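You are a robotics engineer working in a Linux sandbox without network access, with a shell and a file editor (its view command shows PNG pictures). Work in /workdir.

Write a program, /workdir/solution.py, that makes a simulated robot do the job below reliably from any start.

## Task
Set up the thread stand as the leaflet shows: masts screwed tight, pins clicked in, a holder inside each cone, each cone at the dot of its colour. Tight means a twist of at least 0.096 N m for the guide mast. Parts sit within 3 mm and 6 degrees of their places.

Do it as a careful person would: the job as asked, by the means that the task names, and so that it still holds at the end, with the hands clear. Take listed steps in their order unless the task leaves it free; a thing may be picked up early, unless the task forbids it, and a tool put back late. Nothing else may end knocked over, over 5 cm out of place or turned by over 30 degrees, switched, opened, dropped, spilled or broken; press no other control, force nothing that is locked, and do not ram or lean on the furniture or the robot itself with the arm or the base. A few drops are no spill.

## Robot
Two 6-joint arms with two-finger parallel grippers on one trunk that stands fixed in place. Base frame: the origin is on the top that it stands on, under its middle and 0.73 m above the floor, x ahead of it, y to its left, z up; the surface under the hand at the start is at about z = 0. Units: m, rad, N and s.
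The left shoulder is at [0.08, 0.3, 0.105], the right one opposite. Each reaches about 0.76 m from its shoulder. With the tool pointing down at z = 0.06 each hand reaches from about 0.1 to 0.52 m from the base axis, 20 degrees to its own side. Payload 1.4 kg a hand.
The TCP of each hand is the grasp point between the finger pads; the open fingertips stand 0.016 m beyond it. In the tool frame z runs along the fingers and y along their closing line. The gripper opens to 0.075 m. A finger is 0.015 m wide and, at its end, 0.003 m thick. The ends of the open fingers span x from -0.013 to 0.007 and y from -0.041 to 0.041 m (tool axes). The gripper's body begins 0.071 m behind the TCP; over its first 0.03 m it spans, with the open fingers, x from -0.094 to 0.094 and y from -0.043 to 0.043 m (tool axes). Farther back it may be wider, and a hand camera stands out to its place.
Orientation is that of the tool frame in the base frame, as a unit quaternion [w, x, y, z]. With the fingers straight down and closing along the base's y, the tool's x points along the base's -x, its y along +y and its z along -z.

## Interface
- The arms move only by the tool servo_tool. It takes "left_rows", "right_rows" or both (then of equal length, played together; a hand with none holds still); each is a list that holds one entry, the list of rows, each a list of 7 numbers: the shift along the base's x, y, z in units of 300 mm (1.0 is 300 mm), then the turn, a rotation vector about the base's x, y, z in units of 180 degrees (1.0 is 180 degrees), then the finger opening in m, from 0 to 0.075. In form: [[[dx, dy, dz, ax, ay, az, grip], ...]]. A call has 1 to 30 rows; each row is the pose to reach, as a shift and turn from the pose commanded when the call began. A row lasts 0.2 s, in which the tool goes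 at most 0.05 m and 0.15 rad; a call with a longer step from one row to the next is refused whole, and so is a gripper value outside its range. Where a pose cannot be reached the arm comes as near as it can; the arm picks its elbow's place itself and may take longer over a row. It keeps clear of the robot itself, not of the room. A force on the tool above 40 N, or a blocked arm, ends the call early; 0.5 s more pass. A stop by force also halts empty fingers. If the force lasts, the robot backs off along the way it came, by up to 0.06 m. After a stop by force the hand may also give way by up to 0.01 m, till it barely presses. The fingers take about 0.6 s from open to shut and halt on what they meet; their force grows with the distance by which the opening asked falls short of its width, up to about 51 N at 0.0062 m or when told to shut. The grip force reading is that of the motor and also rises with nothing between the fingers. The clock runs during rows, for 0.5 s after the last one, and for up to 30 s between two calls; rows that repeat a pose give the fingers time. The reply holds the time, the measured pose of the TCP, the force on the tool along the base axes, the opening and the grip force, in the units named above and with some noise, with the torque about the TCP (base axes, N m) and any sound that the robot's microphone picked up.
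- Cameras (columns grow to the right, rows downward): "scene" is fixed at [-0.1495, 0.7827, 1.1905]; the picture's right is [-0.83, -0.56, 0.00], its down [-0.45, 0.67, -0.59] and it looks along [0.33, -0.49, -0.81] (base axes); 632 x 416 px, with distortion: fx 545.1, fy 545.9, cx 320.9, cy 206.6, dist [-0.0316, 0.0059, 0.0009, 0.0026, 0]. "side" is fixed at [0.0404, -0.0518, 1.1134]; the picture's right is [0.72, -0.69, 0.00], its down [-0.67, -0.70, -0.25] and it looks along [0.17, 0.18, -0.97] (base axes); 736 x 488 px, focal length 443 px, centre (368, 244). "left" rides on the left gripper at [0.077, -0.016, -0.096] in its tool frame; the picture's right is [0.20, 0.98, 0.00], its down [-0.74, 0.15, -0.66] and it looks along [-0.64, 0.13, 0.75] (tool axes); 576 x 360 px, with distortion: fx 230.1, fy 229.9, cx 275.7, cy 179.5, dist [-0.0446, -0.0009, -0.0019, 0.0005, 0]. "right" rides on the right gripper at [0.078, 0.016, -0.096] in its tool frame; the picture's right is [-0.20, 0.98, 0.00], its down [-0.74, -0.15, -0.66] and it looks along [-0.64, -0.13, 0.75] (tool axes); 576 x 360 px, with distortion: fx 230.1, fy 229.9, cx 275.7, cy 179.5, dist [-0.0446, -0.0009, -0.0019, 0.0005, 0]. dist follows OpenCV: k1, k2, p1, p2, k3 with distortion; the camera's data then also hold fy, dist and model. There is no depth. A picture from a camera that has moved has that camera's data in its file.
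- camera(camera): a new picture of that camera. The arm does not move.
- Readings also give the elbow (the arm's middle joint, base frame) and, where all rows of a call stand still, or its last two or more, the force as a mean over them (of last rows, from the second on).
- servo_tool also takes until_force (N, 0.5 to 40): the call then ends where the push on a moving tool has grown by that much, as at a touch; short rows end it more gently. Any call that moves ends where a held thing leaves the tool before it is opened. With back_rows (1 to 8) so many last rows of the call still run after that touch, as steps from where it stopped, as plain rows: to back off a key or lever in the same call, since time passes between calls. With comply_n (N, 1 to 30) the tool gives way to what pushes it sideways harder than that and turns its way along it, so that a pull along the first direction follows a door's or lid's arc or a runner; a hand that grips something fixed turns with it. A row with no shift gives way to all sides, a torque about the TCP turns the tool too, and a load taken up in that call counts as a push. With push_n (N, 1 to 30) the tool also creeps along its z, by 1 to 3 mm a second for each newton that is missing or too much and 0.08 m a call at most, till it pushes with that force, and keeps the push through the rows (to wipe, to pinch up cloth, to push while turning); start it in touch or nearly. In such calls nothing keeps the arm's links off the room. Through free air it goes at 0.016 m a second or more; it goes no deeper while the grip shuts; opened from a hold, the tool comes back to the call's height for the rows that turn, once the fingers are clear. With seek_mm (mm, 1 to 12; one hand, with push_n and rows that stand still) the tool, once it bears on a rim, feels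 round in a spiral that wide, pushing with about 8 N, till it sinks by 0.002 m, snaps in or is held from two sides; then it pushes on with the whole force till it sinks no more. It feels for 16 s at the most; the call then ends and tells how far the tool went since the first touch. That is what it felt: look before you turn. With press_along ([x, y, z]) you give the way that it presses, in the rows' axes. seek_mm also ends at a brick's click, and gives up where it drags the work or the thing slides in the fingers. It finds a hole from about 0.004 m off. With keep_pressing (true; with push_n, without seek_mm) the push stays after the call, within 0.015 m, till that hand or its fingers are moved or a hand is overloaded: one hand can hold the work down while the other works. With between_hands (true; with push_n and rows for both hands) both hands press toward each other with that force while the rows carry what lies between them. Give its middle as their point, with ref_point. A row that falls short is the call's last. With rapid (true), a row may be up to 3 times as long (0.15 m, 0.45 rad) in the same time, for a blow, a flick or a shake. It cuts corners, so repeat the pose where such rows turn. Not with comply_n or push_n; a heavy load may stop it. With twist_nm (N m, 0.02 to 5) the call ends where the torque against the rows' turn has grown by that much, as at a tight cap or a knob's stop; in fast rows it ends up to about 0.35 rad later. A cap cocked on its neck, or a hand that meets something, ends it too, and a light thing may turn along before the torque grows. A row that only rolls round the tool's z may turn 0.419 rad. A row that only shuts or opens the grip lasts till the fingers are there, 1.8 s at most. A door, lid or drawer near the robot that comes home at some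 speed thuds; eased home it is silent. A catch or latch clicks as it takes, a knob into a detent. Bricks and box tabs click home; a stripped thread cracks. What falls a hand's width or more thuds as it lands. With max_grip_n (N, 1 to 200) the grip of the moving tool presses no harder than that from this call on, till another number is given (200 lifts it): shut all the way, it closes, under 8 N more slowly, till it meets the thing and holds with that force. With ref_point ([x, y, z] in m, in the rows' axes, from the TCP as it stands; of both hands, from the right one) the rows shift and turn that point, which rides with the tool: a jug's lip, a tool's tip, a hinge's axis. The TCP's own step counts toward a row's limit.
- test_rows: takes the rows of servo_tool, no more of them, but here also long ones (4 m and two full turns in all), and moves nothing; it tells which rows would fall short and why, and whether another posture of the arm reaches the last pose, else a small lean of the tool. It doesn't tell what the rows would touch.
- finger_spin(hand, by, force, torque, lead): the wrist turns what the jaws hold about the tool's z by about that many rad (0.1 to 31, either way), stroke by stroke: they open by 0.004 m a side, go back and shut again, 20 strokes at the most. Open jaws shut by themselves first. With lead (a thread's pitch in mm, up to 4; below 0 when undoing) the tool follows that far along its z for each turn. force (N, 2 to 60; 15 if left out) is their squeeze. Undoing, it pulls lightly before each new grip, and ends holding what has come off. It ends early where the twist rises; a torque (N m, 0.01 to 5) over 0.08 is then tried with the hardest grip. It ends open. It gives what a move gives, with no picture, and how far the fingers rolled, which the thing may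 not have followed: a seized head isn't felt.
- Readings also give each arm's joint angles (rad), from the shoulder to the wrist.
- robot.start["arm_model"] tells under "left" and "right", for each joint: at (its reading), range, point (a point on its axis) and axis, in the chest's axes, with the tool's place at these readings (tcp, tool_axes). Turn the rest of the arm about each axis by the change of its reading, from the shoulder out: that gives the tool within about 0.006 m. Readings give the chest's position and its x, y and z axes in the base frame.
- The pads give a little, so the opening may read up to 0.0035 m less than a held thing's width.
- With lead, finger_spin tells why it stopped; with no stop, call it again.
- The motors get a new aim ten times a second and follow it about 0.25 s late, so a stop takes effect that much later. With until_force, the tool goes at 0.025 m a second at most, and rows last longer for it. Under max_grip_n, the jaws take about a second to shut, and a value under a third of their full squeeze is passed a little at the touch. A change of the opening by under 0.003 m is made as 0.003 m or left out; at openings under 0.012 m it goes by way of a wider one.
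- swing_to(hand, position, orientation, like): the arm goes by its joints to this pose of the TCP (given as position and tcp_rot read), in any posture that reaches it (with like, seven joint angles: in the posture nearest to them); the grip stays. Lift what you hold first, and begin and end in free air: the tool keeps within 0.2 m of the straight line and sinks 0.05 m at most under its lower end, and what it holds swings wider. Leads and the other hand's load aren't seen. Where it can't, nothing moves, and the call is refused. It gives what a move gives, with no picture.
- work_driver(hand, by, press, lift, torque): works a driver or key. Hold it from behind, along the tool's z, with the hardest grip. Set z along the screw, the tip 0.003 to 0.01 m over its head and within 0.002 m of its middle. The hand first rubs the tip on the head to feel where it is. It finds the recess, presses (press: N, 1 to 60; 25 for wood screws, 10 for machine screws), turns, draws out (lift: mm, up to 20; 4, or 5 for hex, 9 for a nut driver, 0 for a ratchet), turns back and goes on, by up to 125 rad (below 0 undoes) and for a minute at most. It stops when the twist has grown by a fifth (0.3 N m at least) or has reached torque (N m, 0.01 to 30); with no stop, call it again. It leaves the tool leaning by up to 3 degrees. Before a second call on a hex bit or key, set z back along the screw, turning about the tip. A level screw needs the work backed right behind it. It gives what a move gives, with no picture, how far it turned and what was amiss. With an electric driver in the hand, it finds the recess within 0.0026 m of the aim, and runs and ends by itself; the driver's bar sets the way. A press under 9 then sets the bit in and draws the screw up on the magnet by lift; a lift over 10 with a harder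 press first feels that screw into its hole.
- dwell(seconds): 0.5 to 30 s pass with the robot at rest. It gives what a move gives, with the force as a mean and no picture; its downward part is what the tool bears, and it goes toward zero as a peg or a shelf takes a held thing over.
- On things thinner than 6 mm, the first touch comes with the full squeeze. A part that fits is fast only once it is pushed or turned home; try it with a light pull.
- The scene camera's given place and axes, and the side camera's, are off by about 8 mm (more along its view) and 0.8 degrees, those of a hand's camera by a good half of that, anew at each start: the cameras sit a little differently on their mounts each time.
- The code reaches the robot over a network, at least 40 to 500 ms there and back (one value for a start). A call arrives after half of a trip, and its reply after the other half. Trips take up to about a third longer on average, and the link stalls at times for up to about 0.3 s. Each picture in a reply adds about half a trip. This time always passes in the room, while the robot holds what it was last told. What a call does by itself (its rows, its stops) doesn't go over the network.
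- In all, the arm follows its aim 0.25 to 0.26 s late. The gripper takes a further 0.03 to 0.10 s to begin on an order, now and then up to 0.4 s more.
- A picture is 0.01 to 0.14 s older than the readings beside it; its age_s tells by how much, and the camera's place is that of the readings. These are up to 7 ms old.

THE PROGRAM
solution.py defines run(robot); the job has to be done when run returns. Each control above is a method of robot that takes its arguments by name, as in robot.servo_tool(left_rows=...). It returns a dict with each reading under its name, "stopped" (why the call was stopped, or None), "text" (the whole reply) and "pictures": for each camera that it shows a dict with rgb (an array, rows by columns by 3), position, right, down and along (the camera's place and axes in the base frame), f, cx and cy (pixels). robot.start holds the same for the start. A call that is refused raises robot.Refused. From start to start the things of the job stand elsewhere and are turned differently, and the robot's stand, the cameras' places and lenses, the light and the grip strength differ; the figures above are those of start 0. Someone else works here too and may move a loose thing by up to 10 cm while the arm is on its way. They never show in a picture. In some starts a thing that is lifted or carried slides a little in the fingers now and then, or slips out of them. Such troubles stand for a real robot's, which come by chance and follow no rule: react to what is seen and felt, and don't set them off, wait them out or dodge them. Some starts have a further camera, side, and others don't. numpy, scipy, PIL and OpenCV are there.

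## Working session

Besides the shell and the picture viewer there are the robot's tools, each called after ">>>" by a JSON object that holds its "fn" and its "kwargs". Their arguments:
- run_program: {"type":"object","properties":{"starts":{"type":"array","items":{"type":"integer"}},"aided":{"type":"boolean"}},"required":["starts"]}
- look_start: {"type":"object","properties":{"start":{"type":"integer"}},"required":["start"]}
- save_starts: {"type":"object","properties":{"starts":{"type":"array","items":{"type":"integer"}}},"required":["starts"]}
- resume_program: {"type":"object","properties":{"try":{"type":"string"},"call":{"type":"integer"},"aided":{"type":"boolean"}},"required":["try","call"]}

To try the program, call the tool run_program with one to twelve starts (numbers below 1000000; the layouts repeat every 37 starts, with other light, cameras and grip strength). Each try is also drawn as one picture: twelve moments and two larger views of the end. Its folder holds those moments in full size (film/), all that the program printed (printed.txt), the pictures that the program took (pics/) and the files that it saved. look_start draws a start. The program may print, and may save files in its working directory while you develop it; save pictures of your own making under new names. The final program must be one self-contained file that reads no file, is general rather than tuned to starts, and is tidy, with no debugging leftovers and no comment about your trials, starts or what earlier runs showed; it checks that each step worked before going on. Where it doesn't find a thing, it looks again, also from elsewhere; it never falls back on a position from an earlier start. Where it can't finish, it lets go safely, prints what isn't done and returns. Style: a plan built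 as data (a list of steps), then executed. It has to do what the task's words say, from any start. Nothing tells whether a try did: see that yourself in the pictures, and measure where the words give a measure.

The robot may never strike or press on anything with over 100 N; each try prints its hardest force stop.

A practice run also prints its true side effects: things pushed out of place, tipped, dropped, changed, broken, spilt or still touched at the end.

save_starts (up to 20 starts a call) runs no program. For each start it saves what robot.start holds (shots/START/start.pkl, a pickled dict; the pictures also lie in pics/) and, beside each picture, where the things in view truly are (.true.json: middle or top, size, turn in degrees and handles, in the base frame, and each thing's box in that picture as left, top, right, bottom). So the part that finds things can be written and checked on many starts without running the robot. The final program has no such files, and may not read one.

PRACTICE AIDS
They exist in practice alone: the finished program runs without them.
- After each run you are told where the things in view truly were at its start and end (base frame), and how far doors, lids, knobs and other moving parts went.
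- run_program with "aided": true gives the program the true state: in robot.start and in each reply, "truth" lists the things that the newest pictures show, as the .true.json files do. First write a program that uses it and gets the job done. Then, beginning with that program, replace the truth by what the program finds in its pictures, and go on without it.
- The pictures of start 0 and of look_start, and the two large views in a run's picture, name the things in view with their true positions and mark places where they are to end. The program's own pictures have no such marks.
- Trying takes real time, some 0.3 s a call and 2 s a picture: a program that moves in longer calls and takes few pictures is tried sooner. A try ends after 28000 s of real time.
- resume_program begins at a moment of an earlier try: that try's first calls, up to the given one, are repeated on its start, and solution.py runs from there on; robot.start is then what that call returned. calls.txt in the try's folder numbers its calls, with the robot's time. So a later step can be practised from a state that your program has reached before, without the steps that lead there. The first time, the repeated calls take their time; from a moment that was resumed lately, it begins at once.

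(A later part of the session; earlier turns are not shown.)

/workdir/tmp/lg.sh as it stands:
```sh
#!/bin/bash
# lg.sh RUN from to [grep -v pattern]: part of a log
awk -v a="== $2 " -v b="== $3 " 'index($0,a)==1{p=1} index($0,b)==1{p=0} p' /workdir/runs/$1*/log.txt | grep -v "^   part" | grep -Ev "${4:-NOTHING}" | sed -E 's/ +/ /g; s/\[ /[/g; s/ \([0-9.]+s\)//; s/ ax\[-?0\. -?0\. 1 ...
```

```bash
cd /workdir && cat src/i_look.py src/j_stock.py && cat tmp/dev.py tmp/ed.py
```

```text
# ---------------------------------------------------------------- getting about and looking

FOLDED, PARKED = np.array([[0, -0.55, 1.95, 1.2, 0, 0], [0, -0.1, 1.7, 1.4, 0, 0]])
TALLEST, TALLEST_LOOSE = 0.18, 0.11
KEPT_VIEWS = 30


class Scout:
    """Takes the arms from place to place, and their cameras to where they see what is wanted."""

    def __init__(self, robot):
        self.robot = robot
        self.eyes = Eyes(robot.start)
        self.locator = self.eyes.locator
        self.arms = {hand: Arm(robot, hand, self.eyes) for hand in HANDS}
        self.world = World(self.locator, self.arms)
        self.chance = np.random.default_rng(0)
        self.views, self.errand = [], None
        self.lid = TALLEST

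    def room(self, arm):
        held = arm.held
        return Room(arm, self.world.obstacles(arm.hand, (held,)), arm.stance.opening, held and held.shape, arm.in_hand, self.lid)

    def withdraw(self, arm):
        """Take the hand out from among the parts: by the way, or up to the level, that was noted for that."""
        arm.anchor()
        way, level, arm.way_out, arm.clear_level = arm.way_out, arm.clear_level, None, None
        if way is not None:
            arm.glide(arm.tool @ way, 0.01)
        elif level is not None and level > arm.tool[2, 3] + 2 * MM:
            arm.glide(moved(arm.tool, Z * (level - arm.tool[2, 3])), 0.01)
        arm.check_hold()

    def travel(self, arm, joints, alone=True):
        """Take an arm to a posture; alone: the other arm gets out of the way first."""
        for other in self.arms.values():
            if alone and other is not arm:
                self.park(other)
        self.withdraw(arm)
        self.errand = (arm, joints) if alone else self.errand
        reply = arm.follow(eased(self.room(arm).route(arm.joints, joints)), rest=1, free=True)
        arm.check_hold()
        if reply["stopped"] or abs(arm.joints - joints).max() > 0.12:
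            raise Trouble(f"the {arm.hand} arm did not get through")

    def park(self, arm):
        if abs(arm.joints - arm.rest).max() > 0.15:
            self.travel(arm, arm.rest, alone=False)

    def choose_rest(self, arm):
        """Turn the arm outward as far as there is room, its elbow out of the other arm's way."""
        yaws = np.outer(np.linspace(1.4, 0, 8) * HANDS[arm.hand], np.eye(6)[0])
        postures = np.r_[PARKED + yaws[:4], FOLDED + yaws]
        gaps = Room(arm, self.world.obstacles(arm.hand), OPEN).clearance(postures)
        arm.rest = postures[np.argmax(np.minimum(gaps, 0.03))]

    def look(self, arm):
        view = View(self.robot.camera(camera=arm.hand)["pictures"][arm.hand])
        arm.note(view.pose @ inverse(self.locator.mounts[arm.hand]))
        held = [carry(arm.in_hand, hull) for hull in arm.held.shape.hulls()] if arm.held else []
        spheres = rod_beads(self.world.rods(arm.hand, (arm.held,)))
        if self.eyes.take_in(view, arm.hand, arm.stance, spheres, held):
            self.views = self.views[-KEPT_VIEWS:] + [view]
            if self.world.mat_known:
                self.world.note_leaflet(view)
        for part in self.world.parts:
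            if part.seat:
                part.pose = self.locator.plate @ part.local
        return view

    def sight(self, arm, cameras, targets, distance):
        """How well each camera sees each target, a target being points that all have to show."""
        lens = self.eyes.lens(arm.hand, arm.stance.opening)
        points = targets.reshape(-1, 3)
        local = carry(inverse(cameras), points)
        away = length(local)
        steep = (cameras[:, None, 2, 3] - points[:, 2]) / away
        quality = lens.sees(local) * np.clip(2.5 - 1.5 * away / distance, 0, 1) * np.clip(4 * steep - 1.2, 0, 1)
        return quality.reshape(len(cameras), *targets.shape[:2]).min(2)

    def vantage(self, arm, targets, weights, distance, earlier):
        """The posture that shows most of the targets, away from earlier views, and its worth."""
        count, chance, mount = 8000, self.chance, self.locator.mount(arm.hand)
        middles = targets.mean(1)[chance.choice(len(targets), count, p=weights / weights.sum())]
        away = middles - arm_root(arm.hand)
        yaw, lean, roll = chance.uniform([-1.6, -0.5, -2], [1.6, 1.1, 2], (count, 3)).T
        tools = turn(2, np.arctan2(away[:, 1], away[:, 0]) + yaw) @ turn(1, -lean) @ turn(2, roll) @ turn(1, np.pi)
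        rays = unit(chance.uniform([-0.7, -0.55, 1], [0.7, 0.05, 1], (count, 3))) * chance.uniform(0.7, 1.15, (count, 1))
        tools = moved(tools, middles - carry(tools, carry(mount, rays * distance)[:, None])[:, 0])
        postures = arm.solve(tools)
        usable = np.flatnonzero(arm.room(postures) > 0.06)[:900]
        postures, cameras = postures[usable], tools[usable] @ mount
        worth = self.sight(arm, cameras, targets, distance) @ weights
        for view in earlier:
            worth *= 1 - 0.9 * np.exp(-(length(cameras[:, :3, 3] - view.eye) / (0.45 * distance)) ** 2)
        worth /= 1 + 0.6 * length((postures - arm.joints) * JOINT_SWEEP)
        room = Room(arm, self.world.obstacles(arm.hand, parked=True), arm.stance.opening, lid=self.lid)
        order = np.argsort(-worth)
        for first in range(0, len(order), 48):
            batch = order[first:first + 48]
            for best in batch[(room.gaps(postures[batch]) > [0.02, 0]).all(1)][:1]:
                return postures[best], worth[best]
        return None, 0

    def tour(self, arms, targets, weights, distance, most, fading=0.3, earlier=()):
        """Yield views of the targets; what has been seen counts less for the next one."""
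        weights, views = np.array(weights, float), list(earlier)
        for _ in range(most):
            offers = {arm: self.vantage(arm, targets, weights, distance, views) for arm in arms}
            arm = max(offers, key=lambda arm: offers[arm][1])
            if not offers[arm][1]:
                return
            try:
                self.travel(arm, offers[arm][0])
            except Trouble:
                continue
            views.append(self.look(arm))
            weights *= 1 - (1 - fading) * self.sight(arm, views[-1].pose[None], targets, distance)[0]
            yield views[-1]

    def raise_hands(self):
        for arm in [arm for arm in self.arms.values() if arm.rest is not FOLDED]:
            arm.anchor()
            start = forward(arm.hand, arm.rest)[:3, 3]
            inward = unit((arm_root(arm.hand) - start) * [1, 1, 0])
            arm.glide(leaning_tool(arm.hand, start + 0.06 * inward + 0.08 * Z, 0.35), 0.02)
            arm.rest = FOLDED

    def get_bearings(self):
        """Find the plate and the mat with both hands, and learn how the arms err."""
        for arm in self.arms.values():
            places = lattice(np.arange(0.16, 0.37, 0.04), span(0.3, 0.04), [PLATE_TOP])
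            rows = places[:, None] + DOTS[::2, 1:2] * Y * 1.15
            if self.eyes.whites:
                rows = carry(self.locator.plate, DOTS)[:, None]
            for _ in self.tour([arm], rows, np.ones(len(rows)), 0.45, 16):
                if arm.hand in self.eyes.whites:
                    break
            else:
                raise Trouble(f"the {arm.hand} hand's camera does not find the base plate")
            spots = carry(self.locator.plate, lattice(span(0.06, 0.06), span(0.18, 0.045), [0]))[:, None]
            list(self.tour([arm], spots, np.ones(len(spots)), 0.32, 4, fading=0.6))
        if self.locator.mat is None:
            raise Trouble("the mat is not found")


# ---------------------------------------------------------------- keeping track of the parts

SURE = 0.55
TABLE_LOW, TABLE_HIGH = np.array([-0.42, -0.64]), np.array([0.37, 0.57])


class Stock(Scout):
    """Finds the parts, and finds them again when they have been moved or have slipped."""

    def __init__(self, robot):
        super().__init__(robot)
        self.finder = Finder(self.world, self.chance)
        self.lost_at, self.given_up = None, []

    def parts(self, shape, colour=None):
        return [part for part in self.world.parts if part.shape is shape and colour in (None, part.colour)]

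    def lacking(self):
        kit = [(BAR, None, 1), (RACK, WOOD, 1), *((CONE, colour, 1) for colour in self.eyes.dot_colours),
               (HOLDER, None, 5), (MAST, None, 2), (PIN, None, 5)]
        counts = [count - len(self.parts(*kind)) - self.given_up.count(kind) for *kind, count in kit]
        return [(shape, colour, count) for (shape, colour, _), count in zip(kit, counts) if count > 0]

    def table_cells(self, pitch):
        axes = (np.arange(low, high, pitch) for low, high in zip(TABLE_LOW, TABLE_HIGH))
        return carry(self.locator.mat, lattice(*axes, [-MAT_TOP]))

    def explore(self, count):
        """Look at those places on the table that the pictures so far show least.

        What is lacking is expected near where it was lost, or else near others of its kind.
        """
        locator, cells = self.locator, self.table_cells(0.04) + 0.02 * Z
        cells = cells[self.world.obstacles(None, self.world.parts, parked=True).distance(cells + 0.02 * Z) > 0]
        if self.lost_at is None:
            weights = np.exp(-length(np.maximum(abs(carry(inverse(locator.mat), cells)[:, :2]) - MAT_HALF, 0)) / 0.2)
            weights *= ~within(locator.plate, PLATE_HALF, cells)
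            kin = [part.middle for shape, _, _ in self.lacking() for part in self.parts(shape)] if self.world.parts else []
            if kin:
                weights *= 0.1 + np.exp(-length(cells[:, None] - kin).min(1) / 0.15)
        else:
            weights = np.exp(-length((cells - self.lost_at)[:, :2]) / 0.08)
        for view in self.views:
            weights *= 1 - 0.8 * view.sees(cells) * np.clip((0.5 - length(cells - view.eye)) / 0.15, 0, 1)
        list(self.tour(self.arms.values(), cells[:, None], weights + 1e-9, 0.32, count))

    def survey(self):
        self.explore(4)
        self.locator.centre_mat(self.views)
        self.explore(4)
        self.locator.centre_mat(self.views)
        self.world.mat_known = True
        for view in self.views:
            self.world.note_leaflet(view)
        self.take_stock()
        self.lid = TALLEST_LOOSE
        for arm in self.arms.values():
            self.choose_rest(arm)

    def search(self, views, shape, colour, around=None, reach=0.0, instead=None):
        """Parts of a kind in these views that are not known yet, all over the table or around a place."""
        pitch = {CONE: 8, BAR: 5, RACK: 6}.get(shape, 4) * MM / (2 if 0 < reach < 0.05 else 1)
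        if around is None:
            cells = self.table_cells(pitch)
            if shape not in (CONE, HOLDER) and self.lost_at is None:
                cells = cells[within(self.locator.mat, MAT_HALF, cells) & ~within(self.locator.plate, PLATE_HALF, cells)]
        else:
            cells = around * [1, 1, 0] + lattice(span(reach, pitch), span(reach, pitch), [0])
        room = self.world.obstacles(None, (instead,), parked=True)
        cells = cells[room.distance(cells + Z * (self.locator.floor(cells)[:, None] + 6 * MM)) > min(7.5 * MM, 0.8 * shape.radius(0))]
        taken = [part for part in self.world.parts if part is not instead]
        return self.finder.search(views, shape, colour, cells, taken, instead.fallen if instead else self.lost_at is not None)

    def on_seats(self, shape, colour):
        """Parts of a kind that have dropped right into a seat."""
        parts = [Part(shape, seat.now(self.locator), colour, seat.mouth, seat, seat.pose)
                 for seat in SEATS.get(shape, ()) if all(part.seat is not seat for part in self.world.parts)]
        for part in parts:
            part.sureness = self.finder.fit(self.views, part, 3 * MM)
        return [part for part in parts if part.sureness > 0.45]

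    def add(self, part):
        self.world.parts.append(part)
        part.origin, part.fallen = Place(part.pose), self.lost_at is not None
        part.trusted = part.sureness >= SURE and not part.fallen
        for view in self.views:
            view.hide_behind(rod_beads(part.rods()))
        if part.shape is MAST and part.upright and not part.seat:
            part.mouth = 16 * MM
            self.world.fittings.append([*part.foot, *(part.foot + Z * part.mouth), 5 * MM, 5 * MM])
        if part.shape is BAR and self.lost_at is None:
            self.world.fittings += [[*carry(part.pose, [x, -0.014, -0.008]), *carry(part.pose, [x, 0.014, -0.008]), 0.009, 0.009]
                                    for x in (-0.1, 0.1)]
        if part.shape is RACK:
            for hole in carry(part.pose, RACK_HOLES):
                self.add(Part(PIN, frame(hole), mouth=RACK.height, sureness=SURE))

    def lose(self, part):
        """Strike a part from the list. If it had been there, the pictures so far show it where it no longer is."""
        self.world.parts.remove(part)
        if part.trusted:
            self.views, self.lost_at = [], part.middle

    def take_stock(self, rounds=7):
        """Look until every part is known for sure, or has to be given up."""
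        for wider in range(rounds):
            for shape, colour, _ in self.lacking():
                count = sum(count for *kind, count in self.lacking() if kind == [shape, colour])
                if count and self.views and (shape is not PIN or self.lost_at is not None):
                    found = self.search(self.views, shape, colour, self.lost_at if shape in RODS else None, 0.14 + 0.05 * wider)
                    found += self.on_seats(shape, colour) if self.lost_at is not None else []
                    for part in sorted(found, key=lambda part: -part.sureness)[:count]:
                        self.add(part)
            for part in [part for part in self.world.parts if not part.trusted or not part.sureness]:
                self.inspect(part, self.arms.values())
            if not self.lacking():
                return
            self.explore(3)
        self.given_up += [[shape, colour] for shape, colour, count in self.lacking() for _ in range(count)]

    def inspect(self, part, arms):
        """Find a part anew from near by. Gives the views; none, if it isn't there and has been struck off."""
        points = rod_beads(part.rods())[:, :3]
        targets = (points[[0, len(points) // 2, -1], None] + circle(4) * part.shape.radius(0)).reshape(1, -1, 3)
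        views = []
        for view in self.tour(arms, targets, [1], self.lid + 0.11 + 0.3 * length(points[0] - points[-1]), 4):
            views.append(view)
            plain = len(views) > 1 or part.shape in (CONE, HOLDER) and not part.fallen
            if plain and self.refind(part, views) and (len(views) > 1 or part.axis[2] > 0.99):
                part.sureness, part.trusted = 1, True
                return views
        if not views and part.trusted:
            part.sureness = SURE
            raise Trouble(f"no camera gets a view of the {part.shape.name}")
        self.lose(part)
        return []

    def refind(self, part, views):
        if part.mouth or part.shape in (BAR, RACK):
            trial = copy.copy(part)
            found = [trial] if self.finder.fit(views, trial, 3 * MM) > 0.36 else []
        else:
            found = self.search(views, part.shape, part.colour, part.middle, 0.024, part)
            found = [other for other in found if other.sureness > 0.42]
        if found:
            part.pose, part.local, part.propped = found[0].pose, found[0].local, found[0].propped
        return bool(found)

    def look(self, arm):
        """Take a picture, and put in doubt what it should show but doesn't."""
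        view = super().look(arm)
        for part in self.world.parts:
            covered = part.shape is HOLDER and any(length(cone.foot - part.foot) < 0.02 for cone in self.parts(CONE))
            if part.shape in (CONE, HOLDER, BAR) and not covered and part is not arm.held and length(part.middle - view.eye) < 0.33:
                good, in_sight, whole = support([view], part.signs, part.colour, part.pose[None], 3)[:, 0]
                if in_sight > max(40, 0.6 * whole) and good < 0.15 * in_sight:
                    part.sureness = 0
        return view


import pickle,time,sys,resource
np.set_printoptions(precision=1,suppress=True,linewidth=200)
rad=np.radians
import builtins
def log(*a):
    with open('log.txt','a') as f: builtins.print(*a,file=f)
NV=[0]
_look=Scout.look
def look(s,arm):
    t=time.process_time(); d=s.locator.doubt(arm.hand,arm.stance); n=len(s.views); v=_look(s,arm); lo=s.locator
    pickle.dump(dict(raw=v.raw.astype(np.uint8),depth=v.depth.astype(np.float16),focal=v.focal,centre=v.centre,dist=v.dist,pose=v.pose,tool=v.pose@inverse(lo.mount(arm.hand)),hand=arm.hand,plate=lo.plate,mat=lo.mat,white=s.eyes.whites.get(arm.hand),opening=arm.stance.opening,t=arm.reply['t'],ok=v in s.views,dots=s.eyes.dot_colours,stance=dict(arm.stance.__dict__),parts=[(p.shape.name,p.pose,p.colour) for p in s.world.parts],held=arm.held and (arm.held.shape.name,arm.in_hand,arm.held.colour)),open(f'v{NV[0]:03d}.pkl','wb'))
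    log(f'  v{NV[0]} {arm.hand[0]} t{arm.reply["t"]:.0f} eye',np.round(v.eye*1000).astype(int),f'doubt {d*1000:.0f}>{lo.doubt(arm.hand,arm.stance)*1000:.1f} plate {v.plate_met}/{v.plate_seen} mat {v.mat_met}/{v.mat_seen}','' if v in s.views else 'UNPOSED'); NV[0]+=1
    try: truths(s,arm)
    except Exception as e: log('   truth?',repr(e))
    return v
Scout.look=look
TP=[None]
def truths(s,arm):
    T=getattr(RB[0],'truth',None) or []; T=T['things'] if isinstance(T,dict) else T
    for t in T:
        if t['name']=='thread stand base': TP[0]=level_pose(*t['centre'][:2],rad(t['yaw']+90),PLATE_TOP)
    if TP[0] is None or not arm.held: return
    m=carry(inverse(s.locator.plate),carry(arm.tool@arm.in_hand,arm.held.shape.middle))
    near=[(t['name'].split()[-1],mm(carry(inverse(TP[0]),np.array(t['centre']))),t['tilt']) for t in T if t['name']!='thread stand base']
    log('      truth: held believed',mm(m),*[f'{n}{np.round(c)}t{tl}' for n,c,tl in near if length(c[:2]-mm(m)[:2])<25])
def words(r): return [l for l in r['text'].split('\n') if l and not l.startswith(('t:','left_','right_','chest')) and 'joints allow' not in l and 'stops so far' not in l]
_read=Arm.read
def read(s,r):
    w=words(r) if r is not s.robot.start else 0
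    if w or r['stopped']: log('    !',s.hand[0],r['t'],r['stopped'],w)
    return _read(s,r)
Arm.read=read

# ---- tracing and checkpoints
import os,traceback
def mm(v): return np.round(np.asarray(v)*1000,1)
def pstr(p): return f'{p.shape.name}{mm(p.foot)} ax{np.round(p.axis*100)}'+('' if p.colour is None else f' hue{np.degrees(np.angle(p.colour)):.0f}')+f' s{p.sureness:.2f}'
class Counted:
    def __init__(s,robot): s.r=robot; s.n=0; s.start=robot.start; s.Refused=robot.Refused; s.t=0
    def __getattr__(s,name):
        f=getattr(s.r,name)
        def g(**k):
            s.n+=1; r=f(**k); s.t=r.get('t',s.t); s.truth=r.get('truth'); return r
        return g
IDS={sh.name:sh for sh in(MAST,PIN,HOLDER,CONE,BAR,RACK)}; IDS.update({f'{sh.name}{i}':p for sh in SEATS for i,p in enumerate(SEATS[sh])}); RIDS={id(v):k for k,v in IDS.items()}
def save(job,name,extra):
    class P(pickle.Pickler):
        def persistent_id(s,o):
            if isinstance(o,Counted): return 'robot'
            if isinstance(o,View): return ('view',{k:(v.astype(np.float16) if k=='depth' else v) for k,v in o.__dict__.items() if k in('raw','depth','focal','centre','dist','pose')},o.white)
            if isinstance(o,type) and o.__name__ in CLS: return ('cls',o.__name__)
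            return RIDS.get(id(o))
    with open(name,'wb') as f: P(f).dump((job,extra))
CLS=[k for k,v in list(globals().items()) if isinstance(v,type) and v.__module__==View.__module__]
def restore(name,robot):
    class U(pickle.Unpickler):
        def persistent_load(s,k):
            if k=='robot': return robot
            if isinstance(k,tuple) and k[0]=='cls': return globals()[k[1]]
            if isinstance(k,tuple):
                v=View.__new__(View); v.__dict__.update(k[1]); v.depth=v.depth.astype(np.float32); v.white=k[2]; return v
            return IDS[k]
    return U(open(name,'rb')).load()
RB=[None]
def wrap(cls,name,before=None,after=None):
    f=getattr(cls,name)
    def g(s,*a,**k):
        if before: log(f'  [{RB[0].n} t{RB[0].t:.0f}] {name}',before(s,*a,**k))
        t=time.process_time(); r=f(s,*a,**k)
        if after: log(f'    {name} ->',after(s,r,*a,**k),f'({time.process_time()-t:.1f}s)')
        return r
    setattr(cls,name,g)
def lean(g): return round(float(np.degrees(np.arctan2(-g[2,0],-g[2,2]))))
def tw(a,b):
    d=twist(a,b); return f'{mm(d[:3])} {np.round(np.degrees(d[3:]),1)}'
def hstr(arm): 
    h=arm.in_hand; ax=h[:3,0 if arm.held.shape is BAR else 2]
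    return f'foot{mm(h[:3,3])} ax{np.round(ax*100,1)} w{arm.stance.opening*1000:.1f}'
exec(open('/workdir/tmp/trace.py').read())
CFG=eval(open('/workdir/tmp/cfg.txt').read())
def run(robot):
    robot=RB[0]=Counted(robot); first=0; t0=time.time()
    if CFG.get('resume'):
        job,(first,robot.n,NV[0])=restore('/workdir/runs/'+CFG['resume'],robot)
        for a in job.arms.values():
            if 'lag' in a.__dict__: a.lags=np.tile(a.__dict__.pop('lag'),(2,1))*.85; a.lags_seen=np.zeros((2,6))
            for k,v in dict(clear_level=None).items(): a.__dict__.setdefault(k,v)
        job.finder.world=job.world
    else: job=Job(robot)
    undone=[]
    said=set()
    def pr(*a):
        log('!!!',*a); k=str(a).split(': ')[-1]
        if k not in said and len(said)<8 or a[0]=='undone': said.add(k); builtins.print(f't{robot.t:.0f}',*a)
    globals()['print']=pr
    if CFG.get('exp'):
        exec(open('/workdir/tmp/'+CFG['exp']).read(),globals()); return experiment(job)
    for i,step in list(enumerate(PLAN))[first:CFG.get('last',99)]:
        log(f'== {i} {step.words} call {robot.n} t{robot.t:.0f} real {time.time()-t0:.0f} cpu {time.process_time():.0f} mem {resource.getrusage(0).ru_maxrss//1024}')
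        if i and CFG.get('save',1): save(job,f'ck{i:02d}_{robot.n}.pkl',(i,robot.n,NV[0]))
        try: ok=job.carry_out(step)
        except Exception: pr(traceback.format_exc()[-900:]); return
        if not ok:
            undone.append(step.words)
            if CFG.get('halt',1): break
        if i==0:
            for p in job.world.parts: log('   part',pstr(p))
    log(f'== end call {robot.n} t{robot.t:.0f} real {time.time()-t0:.0f}')
    for p in job.world.parts: log('   part',pstr(p))
    pr('undone',undone,'calls',robot.n,'real',round(time.time()-t0))
def sub(f,a,b,n=1):
    f='/workdir/'+f; s=open(f).read(); assert s.count(a)>=1,(f,a); assert n==0 or s.count(a)==n,(f,a,s.count(a)); open(f,'w').write(s.replace(a,b))
def between(f,a,b,new):
    f='/workdir/'+f; s=open(f).read(); i=s.index(a); j=s.index(b,i) if b else len(s); open(f,'w').write(s[:i]+new+s[j:])
```

```bash
cd /workdir && ls runs | grep 036; cat tmp/lq.sh; cat tmp/trace.py; ls runs/036_start116 | grep ck; tail -60 runs/036_start116/log.txt | cut -c1-220
```

```text
036_start111
036_start112
036_start113
036_start116
036_start120
036_start126
036_start127
036_start137
036_start139
036_start141
#!/bin/bash
# compact log: lq.sh RUN from to [exclude]
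/workdir/tmp/lg.sh $1 $2 $3 "${4:-NOTHING}" | awk '/(dab|glide|click) foot/{sub(/^ dab foot /,"");sub(/^ glide foot /,"g");sub(/^ click foot /,"c");sub(/ aim.*/,"");printf "%s",$0;d=1;next} {if(d)print "";d=0;print}' | sed -E 's/ doubt [0-9.>]+//; s/ eye / /' | cut -c1-800
wrap(Stock,'add',lambda s,p:pstr(p)); wrap(Stock,'lose',lambda s,p:pstr(p))
wrap(Stock,'inspect',lambda s,p,*a:pstr(p),lambda s,r,p,*a:f'{len(r)} {pstr(p)}')
wrap(Stock,'refind',None,lambda s,r,p,*a:f'{r} {pstr(p)}')
wrap(Planner,'first_leg',None,lambda s,r,p,g:f'{r.arm.hand} lean {lean(r.grip)} at {mm(carry(r.grip,PAD))} skew {r.grip[2,1]:.2f} '+(f'to {mm(r.places[0].now(s.locator)[:3,3])} {"goal" if r.places[0] is g else "stop"}' if r.places else 'FETCH'))
wrap(Fitter,'watch',None,lambda s,r,a,p,v:pstr(p))
wrap(Fitter,'pick',lambda s,a,p,*r:a.hand+' '+pstr(p),lambda s,r,a,*x:hstr(a))
wrap(Fitter,'close',None,lambda s,r,a,w,*q:f'w {a.stance.opening*1000:.1f} of {w*1000:.1f}')
wrap(Arm,'settle',None,lambda s,r,*a:f'{r*1000:.1f}')
wrap(Fitter,'regard',lambda s,a,*x:hstr(a),lambda s,r,a,*x:hstr(a))
wrap(Fitter,'put',lambda s,a,p:a.hand,lambda s,p,a,w:f'off {mm(s.offset(a,p))} {tw(p.now(s.locator),a.tool@a.in_hand)[-22:]}')
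wrap(Planner,'place_for',None,lambda s,r,a,w:'wanted' if w and r[0] is w[0] else f'OTHER {mm(r[0].now(s.locator)[:3,3])} ax{np.round(r[0].now(s.locator)[:3,2]*100)}')
wrap(Fitter,'touch_off',None,lambda s,r,a,p:hstr(a))
wrap(Fitter,'click',None,lambda s,r,a:f'foot {mm((a.tool@a.in_hand)[:3,3])}')
wrap(Fitter,'release',lambda s,a,p,*r:f'off {mm(s.offset(a,p))}')
wrap(Fitter,'screw',lambda s,m:'')
wrap(Planner,'screwing',None,lambda s,r,m:f'{r[0].hand} lean {lean(r[1][0])} n {len(r[1])} door {r[2]}')
_follow=Arm.follow
def follow(s,path,*a,**k):
    r=_follow(s,path,*a,**k); who=sys._getframe(1).f_code.co_name; who2=sys._getframe(2).f_code.co_name
    if who in('dab','click') or who2=='lower' and who=='glide': log(f'      {who} foot',mm(carry(inverse(s.locator.plate),(s.tool@s.in_hand)[:3,3])),'aim',mm(carry(inverse(s.locator.plate),(s.tool_at(path[-1])@s.in_hand)[:3,3])),'F',r[s.hand+'_ft_force'],'rot',np.round(twist(s.tool_at(path[-1]),s.tool)[3:]*1000))
    if who=='stroke': log(f'      stroke w{s.stance.opening*1000:.1f} M',np.round(np.array(r[s.hand+'_moment'])*100),'miss',tw(s.tool_at(path[-1]),s.tool))
    return r
Arm.follow=follow
ck01_58.pkl
ck02_139.pkl
ck03_229.pkl
ck04_261.pkl
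ck05_289.pkl
ck06_318.pkl
ck07_346.pkl
ck08_374.pkl
ck09_408.pkl
ck10_435.pkl
ck11_467.pkl
ck12_495.pkl
ck13_525.pkl
ck14_555.pkl
      glide foot [ -12.4 -136.1   25.7] aim [ -12.8 -135.2   23.6] F [0.6, -0.8, 3.1] rot [-4. -3. -4.]
      glide foot [ -12.6 -134.6   16. ] aim [ -12.7 -135.3   14.6] F [0.9, 0.0, 2.6] rot [-1. -4.  1.]
      glide foot [ -13.  -136.1    8.6] aim [ -12.6 -135.4    5.6] F [0.1, -0.4, 2.3] rot [-7. -2.  1.]
      glide foot [ -13.1 -136.2   -0.2] aim [ -12.5 -135.4   -3.4] F [0.8, -0.5, 3.9] rot [-4. -0. -2.]
      glide foot [ -11.2 -137.5   -0.4] aim [ -12.5 -135.4   -4. ] F [0.9, -1.7, 3.5] rot [-8. -9. -4.]
    put -> off [ 0.7 -1.5 -0.4] -0.4] [-0.4 -0.5 -0.4] (0.4s)
  [551 t1179] release off [ 0.7 -1.5 -0.4]
  v82 l t1183 eye [139  21 157] doubt 1>1.4 plate 80/125 mat 221/264 
== 14 put a cone at its dot (2 of 5) call 555 t1183 real 1708 cpu 52 mem 301
    first_leg -> left lean 120 at [ 0.  0. 48.] skew 0.00 to [ 77.6 579.2  24. ] stop (5.3s)
  [555 t1183] inspect cone[535.8 480.4  24. ] ax[ 99.  14. -10.] hue0 s0.71
  v83 l t1198 eye [557 423 229] doubt 2>2.9 plate 0/0 mat 29/29 
    refind -> True cone[536.6 480.7  24. ] ax[ 99.  14. -10.] hue0 s0.71 (0.1s)
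  v84 l t1205 eye [446 550 180] doubt 2>2.8 plate 0/0 mat 53/53 
    refind -> True cone[535.9 481.2  24. ] ax[ 99.  13. -10.] hue0 s0.71 (0.1s)
    inspect -> 2 cone[535.9 481.2  24. ] ax[ 99.  13. -10.] hue0 s1.00 (1.3s)
    first_leg -> left lean 120 at [-6.9  0.  56. ] skew 0.00 to [ 361.5 -129.8   33. ] stop (5.9s)
  [561 t1205] pick left cone[535.9 481.2  24. ] ax[ 99.  13. -10.] hue0 s1.00
  v85 l t1216 eye [460 455 130] doubt 2>2.8 plate 0/0 mat 3/3 
    watch -> cone[535.6 481.   24. ] ax[ 99.  14. -10.] hue0 s1.00 (0.2s)
  v86 l t1218 eye [482 456  87] doubt 3>3.0 plate 0/0 mat 1/3 
    watch -> cone[535.3 480.8  24. ] ax[ 99.  14. -10.] hue0 s1.00 (0.2s)
    settle -> 1.4 (0.0s)
    close -> w 37.2 of 37.3 (0.0s)
    pick -> foot[ 46.8   0.  -22. ] ax[-86.9  -0.   49.5] w37.2 (0.4s)
  [568 t1223] put left
    place_for -> wanted (0.0s)
  [570 t1236] regard foot[ 46.8   0.  -22. ] ax[-86.9  -0.   49.5] w37.2
  v87 l t1236 eye [386 -68  99] doubt 2>1.7 plate 24/24 mat 118/122 
      truth: held believed [  46.6 -256.4   20.7] cone[  46. -256.   20.]t95
    regard -> foot[ 46.7   0.  -22.1] ax[-86.8  -0.1  49.7] w37.2 (0.1s)
      glide foot [  74.  -225.9   23.1] aim [  74.2 -224.2   20.7] F [1.0, -1.0, 2.8] rot [-5. -3. -3.]
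      glide foot [  72.8 -223.9   16. ] aim [  74.2 -224.2   16.7] F [1.2, -1.5, 1.4] rot [3. 2. 1.]
      glide foot [  73.  -224.     8.5] aim [  74.2 -224.2    7.7] F [1.0, -2.1, 2.4] rot [ 1.  1. -2.]
      glide foot [  73.4 -224.8    6.6] aim [  74.2 -224.2    2. ] F [3.4, -4.9, 6.2] rot [-0. -2. -3.]
    put -> off [-0.8 -0.6  0.6]  0.6] [-0.  -0.1 -0.2] (3.0s)
  [575 t1241] release off [-0.8 -0.6  0.6]
    first_leg -> right lean -54 at [ 0.  0. 60.] skew 0.00 to [279.   28.4  27. ] goal (0.3s)
  [578 t1245] inspect cone[ 360.7 -130.5   33. ] ax[-70. -70. -10.] hue0 s1.00
  v88 r t1262 eye [ 312 -145  254] doubt 2>2.2 plate 0/0 mat 202/207 
    refind -> True cone[ 359.6 -126.6   33. ] ax[-70. -71. -10.] hue0 s1.00 (0.1s)
  v89 r t1267 eye [ 209 -261  185] doubt 2>1.8 plate 90/132 mat 140/176 
    refind -> True cone[ 359.6 -126.8   33. ] ax[-70. -71. -10.] hue0 s1.00 (0.2s)
    inspect -> 2 cone[ 359.6 -126.8   33. ] ax[-70. -71. -10.] hue0 s1.00 (1.0s)
    first_leg -> right lean -54 at [ 0.  0. 60.] skew 0.00 to [279.   28.3  27. ] goal (0.2s)
  [584 t1267] pick right cone[ 359.6 -126.8   33. ] ax[-70. -71. -10.] hue0 s1.00
  v90 r t1271 eye [ 194 -275   89] doubt 2>1.9 plate 60/146 mat 158/181 
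    watch -> cone[ 359.3 -126.8   33. ] ax[-69. -72. -10.] hue0 s1.00 (0.2s)
!!! f.dot_colours)
  File "solution.py", line 688, in match_plate
    spots = view.on_level(pixels, PLATE_TOP)[:, :2] @ [1, 1j]
            ~~~~~~~~~~~~~^^^^^^^^^^^^^^^^^^^
  File "solution.py", line 267, in on_level
    rays = self.rays(pixels)
  File "solution.py", line 262, in rays
    flat = cv2.undistortPoints(flat, np.eye(3), self.dist)[:, 0]
           ~~~~~~~~~~~~~~~~~~~^^^^^^^^^^^^^^^^^^^^^^^^^^^^
cv2.error: OpenCV(4.12.0) /io/opencv/modules/calib3d/src/undistort.dispatch.cpp:347: error: (-215:Assertion failed) CV_IS_MAT(_src) && CV_IS_MAT(_dst) && (_src->rows == 1 || _src->cols == 1) && (_dst->rows == 1 || _dst->
```

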